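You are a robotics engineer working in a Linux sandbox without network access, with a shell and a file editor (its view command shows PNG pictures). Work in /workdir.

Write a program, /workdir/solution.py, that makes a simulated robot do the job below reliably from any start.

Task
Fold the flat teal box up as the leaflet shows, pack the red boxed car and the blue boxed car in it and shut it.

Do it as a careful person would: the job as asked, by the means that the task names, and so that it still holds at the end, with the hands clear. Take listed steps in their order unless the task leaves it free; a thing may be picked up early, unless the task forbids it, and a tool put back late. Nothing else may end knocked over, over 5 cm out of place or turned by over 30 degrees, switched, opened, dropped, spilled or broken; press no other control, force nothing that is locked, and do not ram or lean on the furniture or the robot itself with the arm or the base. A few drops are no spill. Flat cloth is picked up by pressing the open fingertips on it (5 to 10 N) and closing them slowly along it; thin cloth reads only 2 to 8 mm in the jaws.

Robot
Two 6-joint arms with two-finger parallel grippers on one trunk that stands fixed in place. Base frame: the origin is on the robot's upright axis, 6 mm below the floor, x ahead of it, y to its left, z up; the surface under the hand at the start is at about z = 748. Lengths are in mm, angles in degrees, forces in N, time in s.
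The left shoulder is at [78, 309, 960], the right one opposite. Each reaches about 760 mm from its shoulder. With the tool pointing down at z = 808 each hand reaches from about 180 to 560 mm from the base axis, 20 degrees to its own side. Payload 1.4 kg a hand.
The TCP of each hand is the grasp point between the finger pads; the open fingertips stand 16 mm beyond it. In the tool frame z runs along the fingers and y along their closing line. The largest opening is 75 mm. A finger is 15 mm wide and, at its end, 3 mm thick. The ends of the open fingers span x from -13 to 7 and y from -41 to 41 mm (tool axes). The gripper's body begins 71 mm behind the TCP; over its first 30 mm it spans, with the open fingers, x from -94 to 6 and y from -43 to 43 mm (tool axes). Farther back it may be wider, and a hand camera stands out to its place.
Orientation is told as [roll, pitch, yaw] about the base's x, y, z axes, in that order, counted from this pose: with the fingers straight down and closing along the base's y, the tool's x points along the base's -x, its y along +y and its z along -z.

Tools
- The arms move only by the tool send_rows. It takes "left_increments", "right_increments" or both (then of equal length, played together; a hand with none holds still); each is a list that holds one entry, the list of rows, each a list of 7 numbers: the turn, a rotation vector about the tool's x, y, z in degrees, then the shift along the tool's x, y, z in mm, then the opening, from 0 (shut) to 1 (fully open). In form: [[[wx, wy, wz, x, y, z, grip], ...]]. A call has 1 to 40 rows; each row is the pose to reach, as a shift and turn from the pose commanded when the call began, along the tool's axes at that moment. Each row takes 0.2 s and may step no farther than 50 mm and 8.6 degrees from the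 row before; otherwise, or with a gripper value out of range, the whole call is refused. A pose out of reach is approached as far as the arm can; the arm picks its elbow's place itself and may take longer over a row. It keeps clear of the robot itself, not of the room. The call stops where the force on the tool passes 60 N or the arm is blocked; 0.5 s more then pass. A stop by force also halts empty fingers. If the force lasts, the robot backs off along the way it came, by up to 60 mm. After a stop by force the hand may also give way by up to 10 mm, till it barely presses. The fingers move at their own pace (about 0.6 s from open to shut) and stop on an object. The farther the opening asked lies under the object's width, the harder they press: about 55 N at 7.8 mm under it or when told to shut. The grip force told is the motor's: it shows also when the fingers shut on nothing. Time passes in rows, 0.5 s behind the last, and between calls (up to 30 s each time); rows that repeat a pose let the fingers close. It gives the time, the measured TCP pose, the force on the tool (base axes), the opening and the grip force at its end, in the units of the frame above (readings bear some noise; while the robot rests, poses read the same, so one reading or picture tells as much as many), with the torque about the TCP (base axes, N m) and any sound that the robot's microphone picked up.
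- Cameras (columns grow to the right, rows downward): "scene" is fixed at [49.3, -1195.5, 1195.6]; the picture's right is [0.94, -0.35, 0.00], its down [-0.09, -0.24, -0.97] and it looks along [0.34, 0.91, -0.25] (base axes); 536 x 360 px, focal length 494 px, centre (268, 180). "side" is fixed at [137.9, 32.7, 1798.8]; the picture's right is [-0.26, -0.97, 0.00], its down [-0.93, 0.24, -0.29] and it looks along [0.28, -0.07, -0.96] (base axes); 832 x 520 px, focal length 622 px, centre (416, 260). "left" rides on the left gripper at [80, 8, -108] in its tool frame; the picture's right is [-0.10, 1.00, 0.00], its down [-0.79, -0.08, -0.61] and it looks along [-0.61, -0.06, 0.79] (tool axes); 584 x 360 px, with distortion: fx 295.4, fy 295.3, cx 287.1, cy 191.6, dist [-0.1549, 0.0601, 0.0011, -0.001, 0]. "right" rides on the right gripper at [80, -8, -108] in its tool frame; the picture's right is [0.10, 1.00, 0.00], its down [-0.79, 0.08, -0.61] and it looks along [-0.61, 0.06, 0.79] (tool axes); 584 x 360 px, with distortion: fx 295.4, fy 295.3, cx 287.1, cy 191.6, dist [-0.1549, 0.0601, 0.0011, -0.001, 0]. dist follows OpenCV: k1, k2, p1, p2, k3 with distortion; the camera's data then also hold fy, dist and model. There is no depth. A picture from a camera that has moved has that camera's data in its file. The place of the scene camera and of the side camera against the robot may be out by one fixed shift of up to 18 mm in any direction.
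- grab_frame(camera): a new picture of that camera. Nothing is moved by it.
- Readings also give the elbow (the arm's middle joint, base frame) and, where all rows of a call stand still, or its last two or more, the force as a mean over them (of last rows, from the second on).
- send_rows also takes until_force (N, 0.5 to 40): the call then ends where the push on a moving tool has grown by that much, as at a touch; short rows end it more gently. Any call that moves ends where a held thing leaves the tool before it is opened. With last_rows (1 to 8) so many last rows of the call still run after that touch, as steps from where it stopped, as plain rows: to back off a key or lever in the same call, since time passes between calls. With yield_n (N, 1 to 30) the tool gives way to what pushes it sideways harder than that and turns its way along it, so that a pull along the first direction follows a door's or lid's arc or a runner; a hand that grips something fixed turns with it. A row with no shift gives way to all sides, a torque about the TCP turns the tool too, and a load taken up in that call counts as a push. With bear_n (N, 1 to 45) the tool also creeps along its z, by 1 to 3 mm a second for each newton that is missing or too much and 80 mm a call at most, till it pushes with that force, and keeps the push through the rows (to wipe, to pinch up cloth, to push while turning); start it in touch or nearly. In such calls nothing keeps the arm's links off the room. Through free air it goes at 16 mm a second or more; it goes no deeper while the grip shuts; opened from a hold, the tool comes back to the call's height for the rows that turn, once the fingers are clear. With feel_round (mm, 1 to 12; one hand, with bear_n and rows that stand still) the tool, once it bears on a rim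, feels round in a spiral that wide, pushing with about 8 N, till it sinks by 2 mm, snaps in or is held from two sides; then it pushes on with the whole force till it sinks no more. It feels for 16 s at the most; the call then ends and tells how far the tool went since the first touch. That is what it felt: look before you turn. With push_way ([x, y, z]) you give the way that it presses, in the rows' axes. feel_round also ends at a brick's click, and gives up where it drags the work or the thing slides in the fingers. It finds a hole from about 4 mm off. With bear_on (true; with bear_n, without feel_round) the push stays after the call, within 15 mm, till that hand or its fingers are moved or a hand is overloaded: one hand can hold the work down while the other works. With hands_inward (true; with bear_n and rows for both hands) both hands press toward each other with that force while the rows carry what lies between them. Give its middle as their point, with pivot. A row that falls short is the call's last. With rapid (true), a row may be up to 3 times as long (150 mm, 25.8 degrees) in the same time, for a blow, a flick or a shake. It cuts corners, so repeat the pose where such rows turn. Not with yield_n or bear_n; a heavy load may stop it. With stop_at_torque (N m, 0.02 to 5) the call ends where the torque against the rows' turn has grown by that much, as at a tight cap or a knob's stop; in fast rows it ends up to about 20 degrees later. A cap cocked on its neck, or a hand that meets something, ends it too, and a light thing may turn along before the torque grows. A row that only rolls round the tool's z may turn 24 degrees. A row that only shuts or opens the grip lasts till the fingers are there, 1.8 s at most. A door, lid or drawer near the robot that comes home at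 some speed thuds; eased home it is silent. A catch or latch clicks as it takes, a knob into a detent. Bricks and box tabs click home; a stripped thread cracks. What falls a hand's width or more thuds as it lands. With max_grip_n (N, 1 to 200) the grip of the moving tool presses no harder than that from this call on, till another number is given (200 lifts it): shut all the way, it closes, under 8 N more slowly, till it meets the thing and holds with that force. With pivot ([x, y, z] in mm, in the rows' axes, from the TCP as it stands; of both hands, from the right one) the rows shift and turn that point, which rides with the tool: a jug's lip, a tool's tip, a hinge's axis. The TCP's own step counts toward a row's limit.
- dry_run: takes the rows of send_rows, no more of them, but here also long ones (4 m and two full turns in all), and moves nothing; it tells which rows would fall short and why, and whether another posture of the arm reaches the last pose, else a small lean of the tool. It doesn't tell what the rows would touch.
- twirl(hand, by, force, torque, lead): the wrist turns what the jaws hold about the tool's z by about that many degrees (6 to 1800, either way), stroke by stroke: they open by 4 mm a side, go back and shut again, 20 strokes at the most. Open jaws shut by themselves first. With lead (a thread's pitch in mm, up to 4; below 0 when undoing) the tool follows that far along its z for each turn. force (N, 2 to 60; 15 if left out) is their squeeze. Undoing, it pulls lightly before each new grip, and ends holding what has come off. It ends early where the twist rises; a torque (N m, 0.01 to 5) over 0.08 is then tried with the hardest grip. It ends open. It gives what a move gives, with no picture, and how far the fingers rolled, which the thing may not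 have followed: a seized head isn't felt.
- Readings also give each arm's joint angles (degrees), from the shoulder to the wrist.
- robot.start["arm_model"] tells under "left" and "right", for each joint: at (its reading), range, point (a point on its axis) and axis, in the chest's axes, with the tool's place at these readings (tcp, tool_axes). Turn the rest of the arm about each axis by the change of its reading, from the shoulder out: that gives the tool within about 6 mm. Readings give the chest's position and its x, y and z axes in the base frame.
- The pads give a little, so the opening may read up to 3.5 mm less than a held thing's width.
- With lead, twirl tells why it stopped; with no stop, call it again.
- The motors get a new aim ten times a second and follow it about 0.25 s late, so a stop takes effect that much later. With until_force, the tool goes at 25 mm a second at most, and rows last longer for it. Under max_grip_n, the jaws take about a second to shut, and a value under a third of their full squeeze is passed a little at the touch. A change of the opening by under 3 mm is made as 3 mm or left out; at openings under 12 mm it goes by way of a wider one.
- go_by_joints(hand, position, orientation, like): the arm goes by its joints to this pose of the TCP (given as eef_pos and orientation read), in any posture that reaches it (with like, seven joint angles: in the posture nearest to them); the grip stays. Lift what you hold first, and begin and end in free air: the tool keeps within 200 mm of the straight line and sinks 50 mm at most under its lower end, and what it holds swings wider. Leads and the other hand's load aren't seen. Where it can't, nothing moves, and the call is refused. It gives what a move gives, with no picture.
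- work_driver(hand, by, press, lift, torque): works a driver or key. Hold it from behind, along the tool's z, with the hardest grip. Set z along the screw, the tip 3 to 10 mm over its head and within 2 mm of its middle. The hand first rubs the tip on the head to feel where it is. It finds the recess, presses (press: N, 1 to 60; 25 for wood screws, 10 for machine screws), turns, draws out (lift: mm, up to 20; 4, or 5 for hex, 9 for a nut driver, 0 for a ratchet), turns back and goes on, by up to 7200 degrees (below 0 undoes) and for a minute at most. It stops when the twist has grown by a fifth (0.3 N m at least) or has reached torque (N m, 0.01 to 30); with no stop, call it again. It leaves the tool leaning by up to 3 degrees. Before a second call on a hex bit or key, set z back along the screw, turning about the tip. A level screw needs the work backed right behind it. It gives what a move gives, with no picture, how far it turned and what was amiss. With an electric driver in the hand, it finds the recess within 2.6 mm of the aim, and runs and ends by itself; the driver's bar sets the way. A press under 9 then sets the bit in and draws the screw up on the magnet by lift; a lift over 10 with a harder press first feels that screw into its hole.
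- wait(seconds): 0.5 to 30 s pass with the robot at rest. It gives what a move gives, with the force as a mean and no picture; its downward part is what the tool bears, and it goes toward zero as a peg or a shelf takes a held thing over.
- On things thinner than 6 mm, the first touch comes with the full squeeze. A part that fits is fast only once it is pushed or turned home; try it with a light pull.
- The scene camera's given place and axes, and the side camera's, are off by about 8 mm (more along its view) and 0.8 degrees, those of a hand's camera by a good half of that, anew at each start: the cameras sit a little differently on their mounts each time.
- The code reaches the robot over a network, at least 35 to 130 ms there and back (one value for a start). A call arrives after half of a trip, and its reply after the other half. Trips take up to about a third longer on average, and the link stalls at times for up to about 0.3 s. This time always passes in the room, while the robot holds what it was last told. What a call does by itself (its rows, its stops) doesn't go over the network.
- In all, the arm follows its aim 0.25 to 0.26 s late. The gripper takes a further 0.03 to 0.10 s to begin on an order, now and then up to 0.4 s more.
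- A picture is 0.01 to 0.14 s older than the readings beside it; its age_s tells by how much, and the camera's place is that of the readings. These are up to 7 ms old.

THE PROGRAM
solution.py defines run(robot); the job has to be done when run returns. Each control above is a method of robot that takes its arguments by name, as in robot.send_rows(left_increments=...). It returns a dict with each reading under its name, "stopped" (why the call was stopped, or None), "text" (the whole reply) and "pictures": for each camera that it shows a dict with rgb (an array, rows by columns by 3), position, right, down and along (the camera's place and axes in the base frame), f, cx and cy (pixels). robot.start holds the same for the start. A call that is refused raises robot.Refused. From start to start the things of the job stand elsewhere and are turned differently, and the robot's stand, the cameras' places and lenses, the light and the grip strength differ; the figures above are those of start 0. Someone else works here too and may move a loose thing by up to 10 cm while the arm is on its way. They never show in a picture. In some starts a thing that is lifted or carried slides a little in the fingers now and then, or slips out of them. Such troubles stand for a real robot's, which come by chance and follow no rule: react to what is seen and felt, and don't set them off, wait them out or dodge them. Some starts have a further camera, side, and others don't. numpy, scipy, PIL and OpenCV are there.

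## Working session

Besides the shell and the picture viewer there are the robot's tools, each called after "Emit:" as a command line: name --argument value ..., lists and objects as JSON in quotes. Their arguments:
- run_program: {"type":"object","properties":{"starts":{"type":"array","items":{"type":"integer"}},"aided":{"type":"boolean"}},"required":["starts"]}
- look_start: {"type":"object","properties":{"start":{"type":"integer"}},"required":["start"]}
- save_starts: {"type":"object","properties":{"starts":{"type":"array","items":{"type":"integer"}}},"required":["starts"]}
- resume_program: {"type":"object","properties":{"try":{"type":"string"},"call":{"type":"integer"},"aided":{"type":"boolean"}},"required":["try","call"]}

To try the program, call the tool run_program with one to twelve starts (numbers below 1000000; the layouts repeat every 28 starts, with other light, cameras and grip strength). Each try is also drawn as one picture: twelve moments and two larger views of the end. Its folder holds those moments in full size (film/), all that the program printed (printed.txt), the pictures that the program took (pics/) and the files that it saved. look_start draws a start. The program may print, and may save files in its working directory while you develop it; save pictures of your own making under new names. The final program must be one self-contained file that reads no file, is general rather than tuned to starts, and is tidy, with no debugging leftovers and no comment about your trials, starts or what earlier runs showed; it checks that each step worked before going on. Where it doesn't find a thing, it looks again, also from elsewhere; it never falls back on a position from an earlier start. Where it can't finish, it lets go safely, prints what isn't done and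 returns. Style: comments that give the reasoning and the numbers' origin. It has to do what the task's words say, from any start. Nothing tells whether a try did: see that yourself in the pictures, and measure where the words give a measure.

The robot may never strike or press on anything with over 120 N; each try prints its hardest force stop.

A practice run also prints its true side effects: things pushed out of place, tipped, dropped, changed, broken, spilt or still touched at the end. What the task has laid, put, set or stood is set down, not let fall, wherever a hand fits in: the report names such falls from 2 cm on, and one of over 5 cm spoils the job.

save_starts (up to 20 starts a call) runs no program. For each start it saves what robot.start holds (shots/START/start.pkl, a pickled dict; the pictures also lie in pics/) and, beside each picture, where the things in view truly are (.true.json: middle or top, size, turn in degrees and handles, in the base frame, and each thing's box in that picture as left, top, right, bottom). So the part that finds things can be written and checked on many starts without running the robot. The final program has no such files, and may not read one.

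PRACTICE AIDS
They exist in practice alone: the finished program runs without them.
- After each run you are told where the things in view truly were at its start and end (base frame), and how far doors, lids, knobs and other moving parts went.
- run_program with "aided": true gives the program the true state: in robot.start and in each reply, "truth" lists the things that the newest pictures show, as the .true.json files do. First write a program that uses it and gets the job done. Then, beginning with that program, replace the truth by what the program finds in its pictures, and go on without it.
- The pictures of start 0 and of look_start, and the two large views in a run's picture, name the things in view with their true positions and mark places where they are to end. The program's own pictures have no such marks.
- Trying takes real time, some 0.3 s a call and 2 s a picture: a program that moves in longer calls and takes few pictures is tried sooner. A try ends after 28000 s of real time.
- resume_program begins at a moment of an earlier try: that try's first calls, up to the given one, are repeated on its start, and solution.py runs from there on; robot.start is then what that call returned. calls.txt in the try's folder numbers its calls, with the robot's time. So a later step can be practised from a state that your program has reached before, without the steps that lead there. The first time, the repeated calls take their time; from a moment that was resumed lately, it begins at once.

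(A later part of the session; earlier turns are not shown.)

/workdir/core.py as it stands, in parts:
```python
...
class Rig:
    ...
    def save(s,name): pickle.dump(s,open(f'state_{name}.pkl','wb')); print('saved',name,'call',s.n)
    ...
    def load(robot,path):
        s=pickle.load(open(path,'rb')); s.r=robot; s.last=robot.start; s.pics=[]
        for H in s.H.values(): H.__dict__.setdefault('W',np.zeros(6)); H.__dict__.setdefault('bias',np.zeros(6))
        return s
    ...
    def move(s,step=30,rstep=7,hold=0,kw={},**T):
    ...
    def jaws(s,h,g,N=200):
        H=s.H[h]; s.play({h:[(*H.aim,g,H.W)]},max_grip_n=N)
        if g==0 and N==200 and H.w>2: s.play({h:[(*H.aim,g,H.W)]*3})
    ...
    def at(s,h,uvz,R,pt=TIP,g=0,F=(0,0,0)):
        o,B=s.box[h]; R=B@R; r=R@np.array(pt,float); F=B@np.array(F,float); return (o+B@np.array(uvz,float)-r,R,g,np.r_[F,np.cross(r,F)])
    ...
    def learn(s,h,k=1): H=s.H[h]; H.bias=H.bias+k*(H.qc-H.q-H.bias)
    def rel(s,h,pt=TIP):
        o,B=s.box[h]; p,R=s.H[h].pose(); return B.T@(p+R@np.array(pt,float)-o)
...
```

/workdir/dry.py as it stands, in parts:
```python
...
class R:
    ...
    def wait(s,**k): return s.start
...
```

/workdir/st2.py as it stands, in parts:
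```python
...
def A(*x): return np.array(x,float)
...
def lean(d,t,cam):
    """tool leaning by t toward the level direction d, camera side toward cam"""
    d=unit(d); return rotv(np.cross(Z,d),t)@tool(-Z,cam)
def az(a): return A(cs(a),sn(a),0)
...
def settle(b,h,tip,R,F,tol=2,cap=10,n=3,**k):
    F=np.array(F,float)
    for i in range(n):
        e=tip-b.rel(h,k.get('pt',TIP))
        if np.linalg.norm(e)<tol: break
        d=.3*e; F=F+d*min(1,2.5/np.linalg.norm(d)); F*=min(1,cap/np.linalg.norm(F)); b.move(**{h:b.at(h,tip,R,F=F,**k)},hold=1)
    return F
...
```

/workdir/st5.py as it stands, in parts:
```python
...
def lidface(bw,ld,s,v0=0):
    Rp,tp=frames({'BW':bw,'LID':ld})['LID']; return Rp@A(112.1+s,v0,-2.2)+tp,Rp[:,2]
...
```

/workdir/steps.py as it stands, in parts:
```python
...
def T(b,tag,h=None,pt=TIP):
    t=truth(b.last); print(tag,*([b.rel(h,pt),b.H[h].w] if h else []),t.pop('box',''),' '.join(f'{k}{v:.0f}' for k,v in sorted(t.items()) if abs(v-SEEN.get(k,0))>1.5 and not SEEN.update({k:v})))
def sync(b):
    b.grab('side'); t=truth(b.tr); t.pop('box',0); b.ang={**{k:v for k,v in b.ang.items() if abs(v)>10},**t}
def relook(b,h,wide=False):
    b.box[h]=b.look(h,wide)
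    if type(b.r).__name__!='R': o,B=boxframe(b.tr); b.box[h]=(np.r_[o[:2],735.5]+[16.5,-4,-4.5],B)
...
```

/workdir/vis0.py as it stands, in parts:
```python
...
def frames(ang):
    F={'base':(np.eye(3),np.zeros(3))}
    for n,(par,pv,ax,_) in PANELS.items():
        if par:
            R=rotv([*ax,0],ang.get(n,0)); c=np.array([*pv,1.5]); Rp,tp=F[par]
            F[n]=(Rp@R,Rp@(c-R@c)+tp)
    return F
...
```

Emit:
resume_program --try "048_start6" --call 334 --aided true

```text
start 6: the program ran to its end; ended at 785 s after 59 calls; force stops 0; side effects: none; picture: runs/051_start6/film.png
truly, at the start (base frame, mm): flat teal box middle [438.0, -33.0, 737.0], turned -83.0 degrees; boxed car middle [379.0, 178.0, 750.0], turned -63.0 degrees; flat teal box inside top [440.0, -33.0, 738.0], turned -83.0 degrees; boxed car middle [303.0, -311.0, 751.0], turned -69.0 degrees; carburetor middle [279.0, -494.0, 747.0], turned -96.0 degrees; block battery middle [338.0, 425.0, 745.0], turned -96.0 degrees; knurled top nut middle [337.0, 501.0, 746.0], turned 174.0 degrees; battery cover middle [329.0, 346.0, 747.0], turned -96.0 degrees; crank pulley middle [293.0, -415.0, 744.0], turned -96.0 degrees; square mast middle [473.0, 370.0, 815.0], turned -96.0 degrees; white lamp pod middle [344.0, 591.0, 747.0], turned -96.0 degrees; finned valve cover middle [388.0, -506.0, 745.0], turned -96.0 degrees; intake manifold middle [402.0, -427.0, 746.0], turned -96.0 degrees; start tree base middle [487.0, 539.0, 754.0], turned -96.0 degrees; model engine leaflet middle [551.0, -656.0, 868.0], turned -96.0 degrees
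truly, at the end (base frame, mm): flat teal box middle [307.0, 91.0, 737.0], turned -160.0 degrees; boxed car middle [335.0, 98.0, 753.0], turned -70.0 degrees; flat teal box inside top [307.0, 89.0, 738.0], turned -160.0 degrees; boxed car middle [263.0, 84.0, 753.0], turned -70.0 degrees; flat teal box wall top middle [284.0, 153.0, 780.0], turned to 89.2 degrees (shut 90.0, open 0.0); flat teal box front wall middle [283.0, 156.0, 758.0], turned to 89.3 degrees (shut 90.0, open 0.0); flat teal box inner wall middle [285.0, 149.0, 759.0], turned to 89.9 degrees (shut 90.0, open 0.0); flat teal box lid middle [335.0, 13.0, 834.0], turned to 49.0 degrees (shut 90.0, open 0.0); flat teal box lid flap middle [326.0, 40.0, 903.0], turned to 54.0 degrees (shut 90.0, open 0.0); flat teal box right front ear middle [237.0, 135.0, 759.0], turned to 89.5 degrees (shut 90.0, open 0.0); flat teal box left lid wing middle [395.0, 53.0, 833.0], turned to 98.4 degrees (shut 90.0, open 0.0); flat teal box right lid wing middle [262.0, 3.0, 833.0], turned to 88.1 degrees (shut 90.0, open 0.0); flat teal box right side middle [235.0, 64.0, 758.0], turned to 89.2 degrees (shut 90.0, open 0.0); flat teal box left side middle [379.0, 117.0, 758.0], turned to 89.6 degrees (shut 90.0, open 0.0); flat teal box back wall middle [335.0, 14.0, 754.0], turned to 52.3 degrees (shut 90.0, open 0.0); flat teal box left back ear middle [379.0, 47.0, 758.0], turned to 89.1 degrees (shut 90.0, open 0.0)
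truly, parts that move: flat teal box front wall turns from 90 (shut) to 0 (open) degrees: 89.9 at the start, 89.3 to 89.9 on the way, 89.3 at the end; flat teal box inner wall turns from 90 (shut) to 0 (open) degrees: 89.9 at the start, 89.8 to 89.9 on the way, 89.9 at the end; flat teal box wall top turns from 90 (shut) to 0 (open) degrees: 90.8 at the start, 89.2 to 90.8 on the way, 89.2 at the end; flat teal box lid turns from 90 (shut) to 0 (open) degrees: 9.5 at the start, 0.1 to 88.7 on the way, 49 at the end; flat teal box lid flap turns from 90 (shut) to 0 (open) degrees: 61.5 at the start, 34.4 to 127.2 on the way, 54 at the end; flat teal box right lid wing turns from 90 (shut) to 0 (open) degrees: 88.5 at the start, 88.1 to 88.5 on the way, 88.1 at the end; flat teal box right front ear turns from 90 (shut) to 0 (open) degrees: 89.6 at the start, 89.5 to 89.6 on the way, 89.5 at the end; flat teal box left side turns from 90 (shut) to 0 (open) degrees: 89.5 at the start, 89.5 to 89.6 on the way, 89.6 at the end
rest [307.0, 81.0, 738.0, -67.0, 1] FL62 FW89 IW90 LBE102 LS90 LW99 RBE103 RFE90 RS89 RW88 WT91
set [-0.5 28.4 14.1] 32.8 [307.0, 81.0, 737.0, -67.0, 0] BW36 LFE90
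set [ -7.6 -40.3  16.6] 33.1 [307.0, 81.0, 737.0, -67.0, 0] 
saved cars call 363
65 0 [138.    0.  140.3] [136.8  -3.  135.6] 55.6 [307.0, 81.0, 737.0, -67.0, 0] BW61 LID3
91 8 [ 56.5   0.  143.7] [ 55.6  -3.3 144.5] 55.6 [307.0, 83.0, 738.0, -66.0, 1] BW90 LID7
91 20 [ 46.8   0.  111.1] [ 44.9  -2.4 118.2] 55.6 [308.0, 83.0, 737.0, -66.0, 0] LID16
91 38 [38.6  0.  87.1] [32.6 -3.5 97.5] 55.8 [307.0, 84.0, 737.0, -66.0, 0] LID34
91 55 [29.1  0.  75.4] [24.  -4.1 86.6] 55.8 [307.0, 84.0, 737.0, -66.0, 0] LID46
90 68 [24.2  0.  66.6] [23.2 -4.2 85.8] 55.8 [307.0, 84.0, 737.0, -66.0, 0] 
saved half call 377
68 62 5.0 [-66.9   0.   83.3] [-70.1   0.   83.8] 0.0 [307.0, 84.0, 737.0, -66.0, 0] FL70 LID54
   rear [69.3 -5.7 45.4]
68 76 5.0 [-63.9   0.   79.2] [-53.5   5.9  77.8] 0.0 [306.0, 92.0, 737.0, -70.0, 0] FL112 LID50
   rear [60.6 -5.7 47.9]
68 108 5.0 [-54.9   0.   73.8] [-44.3   5.2  75.8] 0.0 [306.0, 92.0, 737.0, -70.0, 0] FL127
   rear [60.4 -5.7 47.9]
68 108 2.0 [-54.9   0.   73.8] [-47.5   5.7  74.6] 0.0 [306.0, 92.0, 737.0, -70.0, 0] FL123
   rear [61.6 -5.5 47.4]
73 106 2.0 [-57.6   0.   63. ] [-48.9   5.6  66.9] 0.0 [306.0, 92.0, 737.0, -70.0, 0] BW87 FL121 LID59
   rear [61.6 -5.6 44.5]
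79 103 2.0 [-59.9   0.   49.8] [-52.7   5.1  56.1] 0.0 [306.0, 92.0, 737.0, -70.0, 0] BW84 FL116 LBE98 LID67 RBE98
   rear [61.1 -5.5 40.3]
eased [-66.8   2.7  49.8] 0.0 [306.0, 92.0, 737.0, -70.0, 0] FL100 LBE95 LID71 RBE94
   rear [62.  -5.3 35.9]
pressed [16.3 -6.  58.1] 56.0 [306.0, 92.0, 737.0, -70.0, 0] FL69 LBE91 LID81 RBE91
pressed [16.8 -5.9 57.1] 56.2 [306.0, 92.0, 737.0, -70.0, 0] 
pressed [18.4 -5.  50.1] 56.3 [307.0, 91.0, 737.0, -70.0, 0] BW87 FL34 LBE89 LID89
saved shut call 388
off [307.0, 91.0, 737.0, -70.0, 0] BW52 FL54 LID49
{'WT': 89.2, 'FW': 89.3, 'IW': 89.9, 'LID': 49.0, 'FL': 54.0, 'RFE': 89.5, 'LW': 98.4, 'RW': 88.1, 'RS': 89.2, 'LS': 89.6, 'BW': 52.3, 'LBE': 89.1}
{'WT': 89.2, 'FW': 89.3, 'IW': 89.9, 'LID': 49.0, 'FL': 54.0, 'RFE': 89.5, 'LW': 98.4, 'RW': 88.1, 'RS': 89.2, 'LS': 89.6, 'BW': 52.3, 'LBE': 89.1}
```

```bash
cd /workdir && cat >> st6.py <<'EOF'
def shut3(b):
    h="right"; Rs=lean(az(130),22,-V); bw=b.ang['BW']; f0=b.ang['FL']; w=72
    side=1 if lean(U,20,-V)[0,1]<0 else -1; pt=lambda:(0,side*(b.R.w/2+1),16); rear=lambda:(0,-side*b.R.w/2,16)
    def LP(bw,ld,s,l,f=0,F=0):
        t,n=lidface(bw,ld,s); return b.at(h,t,lean(U,l,-V),(0,side*(w/2+1),16),w/75,n*f*110/s+F)
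    def flap(ld,ph,r=19):
        Rp,tp=frames({'BW':90,'LID':ld,'FL':ph})['FL']; return Rp@A(240.5+r,0,-2.2)+tp
    def FP(ld,ph,F,Fz=0): return b.at('left',flap(ld,ph),Rs,F=F*A(sn(ld),0,-cs(ld))-Z*Fz)
    b.move(left=b.at('left',(-100,0,80),Rs,g=1),right=[b.at(h,(280,-30,170),lean(U,15,-V),g=1)],hold=2); b.learn('left',.7); b.learn(h,.7); relook(b,'left'); relook(b,h); b.jaws('left',0)
    b.move(left=[b.at('left',(-85,0,25),Rs),b.at('left',(-73,0,25),Rs)],step=10)
    b.move(right=[LP(bw-6,0,150,30),LP(bw-5,0,115,40)],step=15)
    for a,ld,s,l,F in ((65,0,112,34,0),(91,8,105,25,0),(91,10,52,28,3)):
        b.move(right=LP(a,ld,s,l,1.1,-Z*F),step=8,hold=1); T(b,f'{a} {ld} {lidface(a,ld,s)[0]}',h,pt())
    for F in (4.5,6,7.5,9):
        s=np.linalg.norm((b.rel(h,pt())-A(69,0,44.4))[::2]); print('s',s)
        if s<57: break
        b.move(right=LP(91,10,52,28,1.1,-Z*F),hold=1)
    b.move(right=[LP(91,ld,s,33,1.1) for ld in range(20,69,6)],step=8,hold=1); t,n=lidface(90,68,s); T(b,f'arc {t}',h,pt())
    f=settle(b,h,t,lean(U,33,-V),n*2.2,pt=pt(),g=w/75,tol=1.5,cap=6)-n*2.2; T(b,f'arc {f}',h,pt()); du=b.rel('left')[0]+73; print('du',du,b.rel(h,rear()))
    for k in b.box: o,B=b.box[k]; b.box[k]=(o+B[:,0]*du,B)
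    w=(71.5-t[0])/cs(33)-1; b.move(right=LP(90,68,s,33,1.1,f),left=[b.at('left',(-100,0,40),Rs),b.at('left',(-100,0,105),Rs),FP(68,f0-25,0)],step=15,hold=1); b.learn('left',.7); b.save('half')
    S=lambda t:(T(b,t,'left'),print('   rear',b.rel(h,rear()),b.rel(h,pt())))
    F=4
    for ld,ph,k in((68,f0,0),(68,f0+15,.8),(68,108,1),(68,108,1),(73,106,1),(79,103,1)):
        b.move(left=FP(ld,ph,F*k,(ld-68)/8),right=LP(90,ld,s,33,1.1-.5*k,f-U*F*k*.6),step=4,hold=2); S(f'{ld} {ph:.0f} {F:.1f} {flap(ld,ph)}')
        if ph>100: F=np.clip(F+.2*((b.rel(h,rear())[0]-70.7)-(b.rel('left')[0]-flap(ld,ph)[0])),2,10)
    b.move(left=b.at('left',flap(79,103)-8*U,Rs),right=LP(90,81,s,33,1.8,f),step=4,hold=1); S('eased'); b.move(left=b.at('left',(-100,0,70),Rs))
    w=70
    for k in (2,4,6): b.move(right=LP(90,91,s,25,k),step=4,hold=1); T(b,'pressed',h,pt())
    b.save('shut')
    b.move(right=[LP(90,91,s,25),LP(90,40,s,25),b.at(h,(120,0,150),lean(U,20,-V),g=1)],step=8); T(b,'off')
    for i in range(2): b.r.wait(seconds=20); b.ang={}; sync(b); print(b.ang)
EOF
cat > solution.py <<'EOF'
import sys; sys.path.insert(0,'/workdir')
from st6 import *
def run(robot):
    b=Rig.load(robot,'/workdir/runs/051_start6/state_cars.pkl'); sync(b); dry=type(robot).__name__=='R'
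    if dry: b.ang.update(BW=35,FL=65)
    shut3(b)
EOF
python dry.py
```

```text
(6, 94) left k0/8 tip[-158.   92.  147.] q[ -2.  18. 105.  64.  77.  14.] e0 m24 shelf138 hands277 table204 room4
dry done
```

Emit:
resume_program --try "051_start6" --call 363 --aided true

```text
start 6: the program ran to its end; ended at 787 s after 31 calls; force stops 0; side effects: none; picture: runs/052_start6/film.png
truly, at the start (base frame, mm): flat teal box middle [438.0, -33.0, 737.0], turned -83.0 degrees; boxed car middle [379.0, 178.0, 750.0], turned -63.0 degrees; flat teal box inside top [440.0, -33.0, 738.0], turned -83.0 degrees; boxed car middle [303.0, -311.0, 751.0], turned -69.0 degrees; carburetor middle [279.0, -494.0, 747.0], turned -96.0 degrees; block battery middle [338.0, 425.0, 745.0], turned -96.0 degrees; knurled top nut middle [337.0, 501.0, 746.0], turned 174.0 degrees; battery cover middle [329.0, 346.0, 747.0], turned -96.0 degrees; crank pulley middle [293.0, -415.0, 744.0], turned -96.0 degrees; square mast middle [473.0, 370.0, 815.0], turned -96.0 degrees; white lamp pod middle [344.0, 591.0, 747.0], turned -96.0 degrees; finned valve cover middle [388.0, -506.0, 745.0], turned -96.0 degrees; intake manifold middle [402.0, -427.0, 746.0], turned -96.0 degrees; start tree base middle [487.0, 539.0, 754.0], turned -96.0 degrees; model engine leaflet middle [551.0, -656.0, 868.0], turned -96.0 degrees
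truly, at the end (base frame, mm): flat teal box middle [307.0, 91.0, 737.0], turned -157.0 degrees; boxed car middle [335.0, 100.0, 753.0], turned -68.0 degrees; flat teal box inside top [308.0, 90.0, 738.0], turned -157.0 degrees; boxed car middle [264.0, 82.0, 753.0], turned -67.0 degrees; flat teal box wall top middle [282.0, 152.0, 780.0], turned to 89.2 degrees (shut 90.0, open 0.0); flat teal box front wall middle [280.0, 155.0, 758.0], turned to 89.3 degrees (shut 90.0, open 0.0); flat teal box inner wall middle [283.0, 149.0, 759.0], turned to 89.8 degrees (shut 90.0, open 0.0); flat teal box right front ear middle [236.0, 133.0, 758.0], turned to 89.5 degrees (shut 90.0, open 0.0); flat teal box lid middle [310.0, 85.0, 776.0], turned to 95.7 degrees (shut 90.0, open 0.0); flat teal box left lid wing middle [374.0, 113.0, 760.0], turned to 98.2 degrees (shut 90.0, open 0.0); flat teal box left side middle [378.0, 121.0, 758.0], turned to 89.7 degrees (shut 90.0, open 0.0); flat teal box right side middle [237.0, 61.0, 758.0], turned to 89.7 degrees (shut 90.0, open 0.0); flat teal box right lid wing middle [243.0, 58.0, 760.0], turned to 88.3 degrees (shut 90.0, open 0.0); flat teal box back wall middle [334.0, 27.0, 758.0], turned to 87.3 degrees (shut 90.0, open 0.0); flat teal box right back ear middle [285.0, 10.0, 758.0], turned to 89.5 degrees (shut 90.0, open 0.0); flat teal box left back ear middle [381.0, 51.0, 758.0], turned to 89.4 degrees (shut 90.0, open 0.0)
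truly, parts that move: flat teal box front wall turns from 90 (shut) to 0 (open) degrees: 89.9 at the start, 89.3 to 89.9 on the way, 89.3 at the end; flat teal box inner wall turns from 90 (shut) to 0 (open) degrees: 89.9 at the start, 89.8 to 89.9 on the way, 89.8 at the end; flat teal box wall top turns from 90 (shut) to 0 (open) degrees: 90.8 at the start, 89.2 to 90.8 on the way, 89.2 at the end; flat teal box lid turns from 90 (shut) to 0 (open) degrees: 9.5 at the start, 0.1 to 95.7 on the way, 95.7 at the end; flat teal box lid flap turns from 90 (shut) to 0 (open) degrees: 61.5 at the start, 61.5 to 114.7 on the way, 83.8 at the end; flat teal box right lid wing turns from 90 (shut) to 0 (open) degrees: 88.5 at the start, 88.3 to 88.5 on the way, 88.3 at the end; flat teal box right front ear turns from 90 (shut) to 0 (open) degrees: 89.6 at the start, 89.5 to 89.6 on the way, 89.5 at the end; flat teal box left side turns from 90 (shut) to 0 (open) degrees: 89.5 at the start, 89.5 to 89.7 on the way, 89.7 at the end
65 0 [138.    0.  140.3] [137.3  -3.6 135.9] 71.6 [307.0, 81.0, 737.0, -67.0, 0] BW61 FL62 FW89 IW90 LFE90 LID3 LS90 LW99 RFE90 RS89 RW88 WT89
91 8 [ 55.7   0.  148.7] [ 55.6  -3.9 146.5] 71.6 [306.0, 83.0, 738.0, -66.0, 1] BW90 LID7
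91 10 [62.2  0.  96.1] [60.2 -4.8 94.1] 71.6 [307.0, 84.0, 737.0, -66.0, 0] LBE102 RBE102
s 50.48556599681631
arc [23.8  0.  66.7] [30.3 -6.5 78.5] 71.6 [306.0, 84.0, 737.0, -67.0, 0] LID47
arc [-1.7  2.  -3. ] [30.1 -5.7 78.2] 71.6 [306.0, 84.0, 737.0, -67.0, 0] 
du -4.518510974963704 [90.  -6.5 37.2]
saved half call 378
68 62 4.0 [-66.9   0.   83.3] [-70.   -1.6  84.7] 0.0 [305.0, 91.0, 737.0, -66.0, 0] FL83 LID61
   rear [68.8 -3.  36.7] [21.9 -2.9 69.2]
68 76 4.0 [-63.9   0.   79.2] [-60.7   0.2  78.4] 0.0 [305.0, 92.0, 737.0, -66.0, 0] FL104 LID64
   rear [66.7 -2.4 35.3] [20.  -2.7 68. ]
68 108 4.0 [-54.9   0.   73.8] [-54.8   0.5  74.7] 0.0 [306.0, 92.0, 737.0, -66.0, 0] FL115 LID68
   rear [67.7 -2.3 34.6] [21.  -2.5 66.8]
68 108 3.4 [-54.9   0.   73.8] [-54.9   0.5  74.6] 0.0 [306.0, 92.0, 737.0, -66.0, 0] 
   rear [67.9 -2.2 34.4] [21.  -2.5 66.8]
73 106 2.9 [-57.6   0.   63. ] [-56.2   1.3  61.6] 0.0 [307.0, 91.0, 737.0, -67.0, 0] BW86 FL109 LBE93 LID77 RBE93
   rear [68.9 -1.7 31.1] [21.8 -1.8 63.1]
79 103 2.2 [-59.9   0.   49.8] [-58.3   2.2  47.4] 0.0 [308.0, 89.0, 737.0, -67.0, 0] FL103 LBE90 LID83 RBE90
   rear [66.5  0.  27. ] [19.3 -0.4 58.9]
eased [-64.4   0.8  46.6] 0.0 [308.0, 90.0, 737.0, -67.0, 0] FL93 LID85
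   rear [67.1  0.5 23.4] [19.4  0.2 55. ]
pressed [17.1  1.1 47.7] 70.6 [307.0, 91.0, 737.0, -67.0, 0] FL86 LID93
pressed [16.3  0.3 45. ] 70.7 [307.0, 91.0, 737.0, -67.0, 0] BW87 FL84 LID96
pressed [18.   1.6 44.3] 70.7 [307.0, 91.0, 737.0, -67.0, 0] 
saved shut call 389
off [307.0, 91.0, 737.0, -67.0, 0] 
{'WT': 89.2, 'FW': 89.3, 'IW': 89.8, 'FL': 83.8, 'LFE': 89.5, 'RFE': 89.5, 'LID': 95.7, 'LW': 98.2, 'LS': 89.7, 'RS': 89.7, 'RW': 88.3, 'BW': 87.3}
{'WT': 89.2, 'FW': 89.3, 'IW': 89.8, 'FL': 83.8, 'LFE': 89.5, 'RFE': 89.5, 'LID': 95.7, 'LW': 98.2, 'LS': 89.7, 'RS': 89.7, 'RW': 88.3, 'BW': 87.3}
```

```bash
cd /workdir && cat > ld.py <<'EOF'
import pickle
def load(path):
    f=open(path,'rb'); L=[]
    while 1:
        try: L.append(pickle.load(f))
        except EOFError: return L
EOF
python - <<'EOF'
import sys; sys.path.insert(0,'/workdir')
from ld import *; import glob,cv2,numpy as np
for p in sorted(glob.glob('/workdir/runs/*/looks.pkl')): print(p,len(load(p)))
L=load('/workdir/runs/047_start6/looks.pkl')[:2]+load('/workdir/runs/048_start6/looks.pkl')[1:14:2]+load('/workdir/runs/052_start6/looks.pkl')
ims=[l['c']['rgb'][:,:,::-1] for l in L][:9]
cv2.imwrite('/workdir/v/a.png',np.vstack([np.hstack(ims[i:i+3]) for i in (0,3,6)]))
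EOF
```

```text
/workdir/runs/040_start6/looks.pkl 13
/workdir/runs/041_start6/looks.pkl 6
/workdir/runs/042_start6/looks.pkl 7
/workdir/runs/044_start6/looks.pkl 2
/workdir/runs/047_start6/looks.pkl 17
/workdir/runs/048_start6/looks.pkl 13
/workdir/runs/049_start6/looks.pkl 3
/workdir/runs/050_start6/looks.pkl 3
/workdir/runs/051_start6/looks.pkl 5
/workdir/runs/052_start6/looks.pkl 2
```

View /workdir/v/a.png

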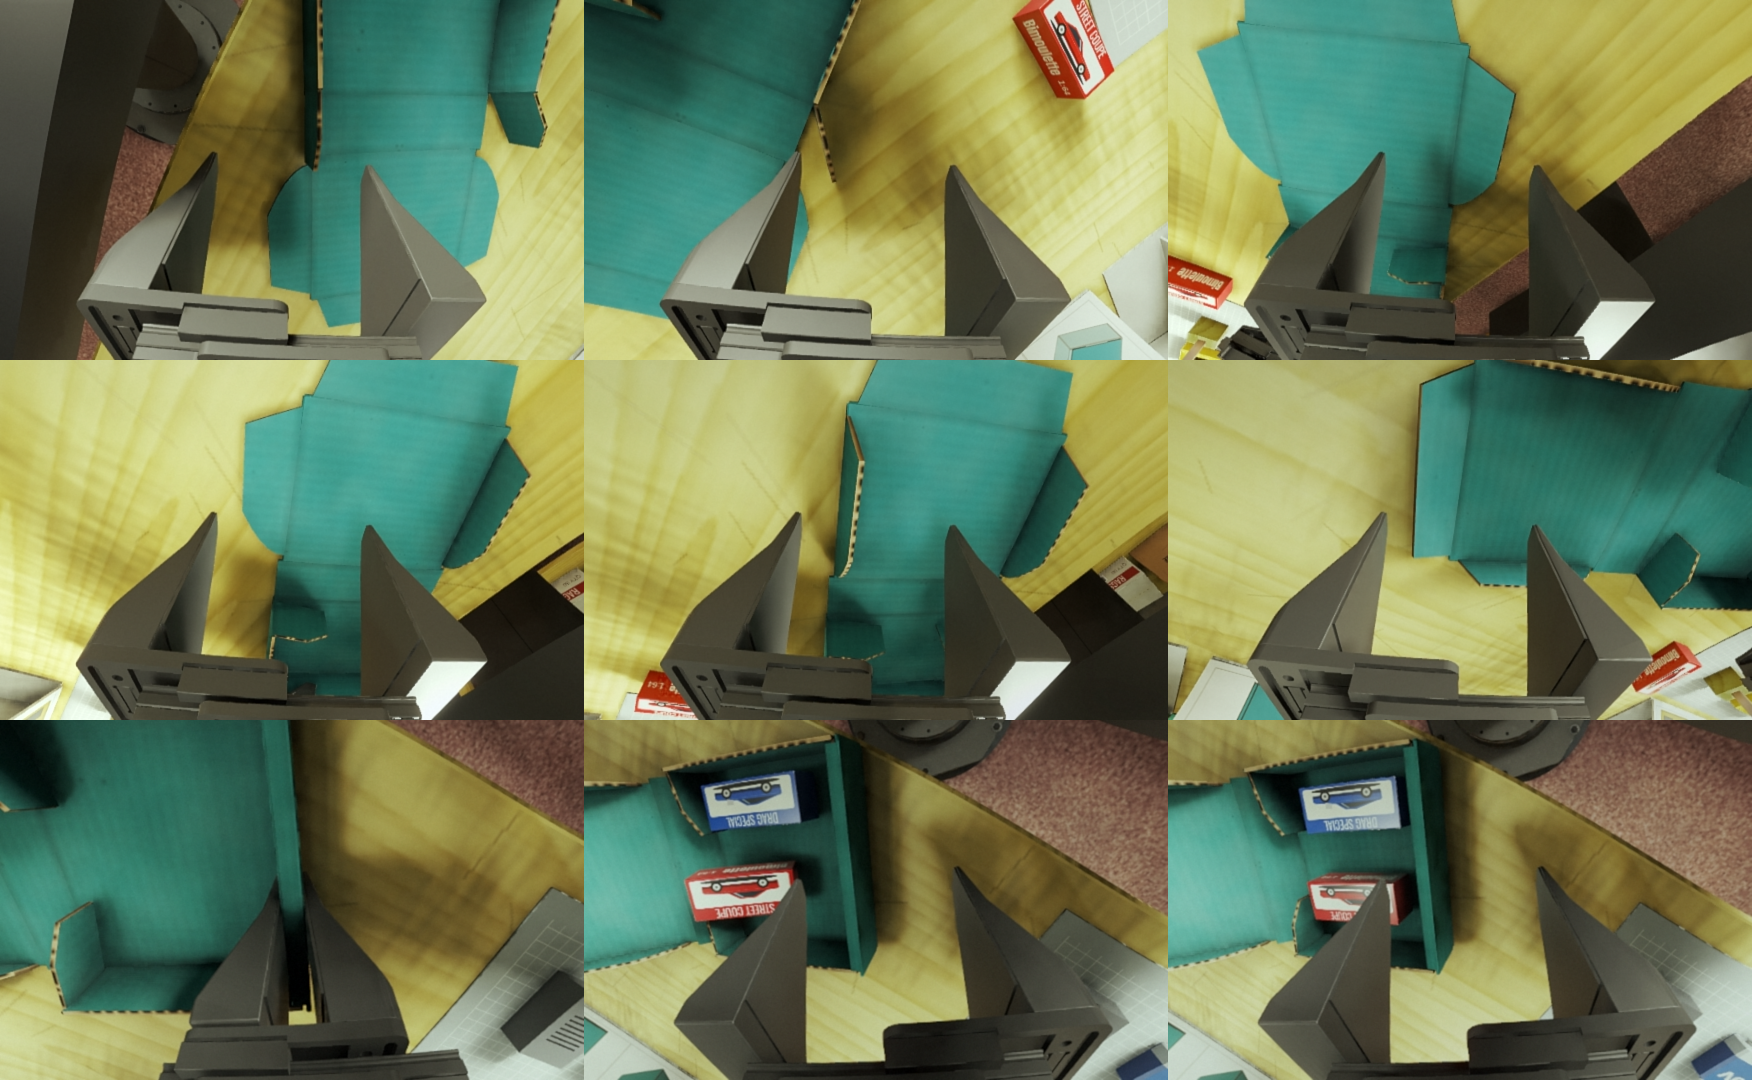

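```bash
cd /workdir && python - <<'EOF'
import pickle,numpy as np
d=pickle.load(open('shots/6/start.pkl','rb'))
print({k:(v if k not in('pictures','text','arm_model') else '') for k,v in d.items()})
print({k:v for k,v in d['pictures']['left'].items() if k!='rgb'})
print({k:v for k,v in d['arm_model']['left'].items()})
for s in (0,5,9,27):
    d=pickle.load(open(f'shots/{s}/start.pkl','rb')); c=d['pictures']['right']; print(list(d['pictures']),c['rgb'].shape,c['f'],c['cx'],c['cy'],c.get('dist'),d['left_eef_pos'],d['right_eef_pos'],d['chest position'])
EOF
```

```text
{'stopped': None, 'text': '', 't': 0.0, 'left_eef_pos': [281.2, 438.7, 1013.5], 'left_orientation': [1.3, -0.2, 0.3], 'left_ft_force': [0.7, -0.1, 1.1], 'left_torque': [0.01, 0.02, -0.02], 'left_grip_width': 75.1, 'left_finger_force': 0.0, 'left_joint angles': [-27.0, 5.6, 0.0, 91.0, 82.6, 91.1, -26.8], 'left_elbow': [101.0, 320.9, 1223.1], 'right_eef_pos': [243.6, -486.6, 1019.9], 'right_orientation': [-1.0, -0.3, -0.2], 'right_ft_force': [1.2, -0.8, -0.9], 'right_torque': [0.02, 0.01, 0.01], 'right_grip_width': 75.1, 'right_finger_force': 0.1, 'right_joint angles': [-39.0, 4.6, 0.0, 90.7, 83.9, 90.6, -38.8], 'right_elbow': [92.0, -326.0, 1223.1], 'chest position': [-0.0, 0.1, 960.0], 'chest axes': [[1.0, 0.0001, 0.0], [-0.0001, 1.0, 0.0], [0.0, 0.0, 1.0]], 'pictures': '', 'arm_model': ''}
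{'position': array([ 200.4,  442.8, 1121.7]), 'right': array([0.0922, 0.9955, 0.0228]), 'down': array([ 0.7846, -0.0867,  0.6139]), 'along': array([ 0.613 , -0.0388, -0.7891]), 'f': 295.4, 'cx': 287.1, 'cy': 191.6, 'fy': 295.3, 'dist': array([-0.1549,  0.0601,  0.0011, -0.001 ,  0.    ]), 'model': 'radial', 'age_s': 0.031}
{'at': [-27.05, 5.6, 0.0, 90.99, 82.6, 91.06, -26.76], 'range': [[-148.0, 173.0], [-88.0, 118.0], [0.0, 0.0], [2.0, 175.0], [-88.0, 88.0], [2.0, 178.0], [-118.0, 118.0]], 'point': [[60.0, 300.0, -40.9], [77.8, 309.1, 0.0], [77.8, 309.1, 0.0], [100.8, 320.8, 262.7], [323.7, 434.6, 294.2], [359.8, 453.1, 220.8], [324.7, 435.9, 185.0]], 'axis': [[0.0, 0.0, -1.0], [-0.4548, 0.8906, 0.0], [0.0, 0.0, 0.0], [-0.4548, 0.8906, 0.0], [-0.4548, 0.8906, 0.0], [0.8905, 0.4547, 0.0142], [-0.0042, -0.023, 0.9997]], 'slides': [False, False, False, False, False, False, False], 'tcp': [281.3, 438.7, 53.8], 'tool_axes': [[-1.0, -0.0052, -0.0043], [-0.0053, 0.9997, 0.023], [0.0042, 0.023, -0.9997]]}
['scene', 'right', 'left', 'side'] (360, 584, 3) 295.4 287.1 191.6 [-0.1549  0.0601  0.0011 -0.001   0.    ] [279.2, 438.0, 1002.1] [241.3, -486.1, 988.3] [-0.0, 0.0, 960.0]
['scene', 'right', 'left', 'side'] (360, 584, 3) 295.4 287.1 191.6 [-0.1549  0.0601  0.0011 -0.001   0.    ] [278.2, 442.0, 952.6] [284.4, -174.5, 1024.6] [0.0, 0.2, 960.2]
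['scene', 'right', 'left', 'side'] (360, 584, 3) 295.4 287.1 191.6 [-0.1549  0.0601  0.0011 -0.001   0.    ] [342.2, 200.2, 974.9] [271.5, -448.8, 1012.8] [0.1, 0.0, 959.9]
['scene', 'right', 'left', 'side'] (360, 584, 3) 295.4 287.1 191.6 [-0.1549  0.0601  0.0011 -0.001   0.    ] [314.7, 537.3, 955.1] [321.1, -93.1, 954.9] [0.1, -0.3, 960.0]
```

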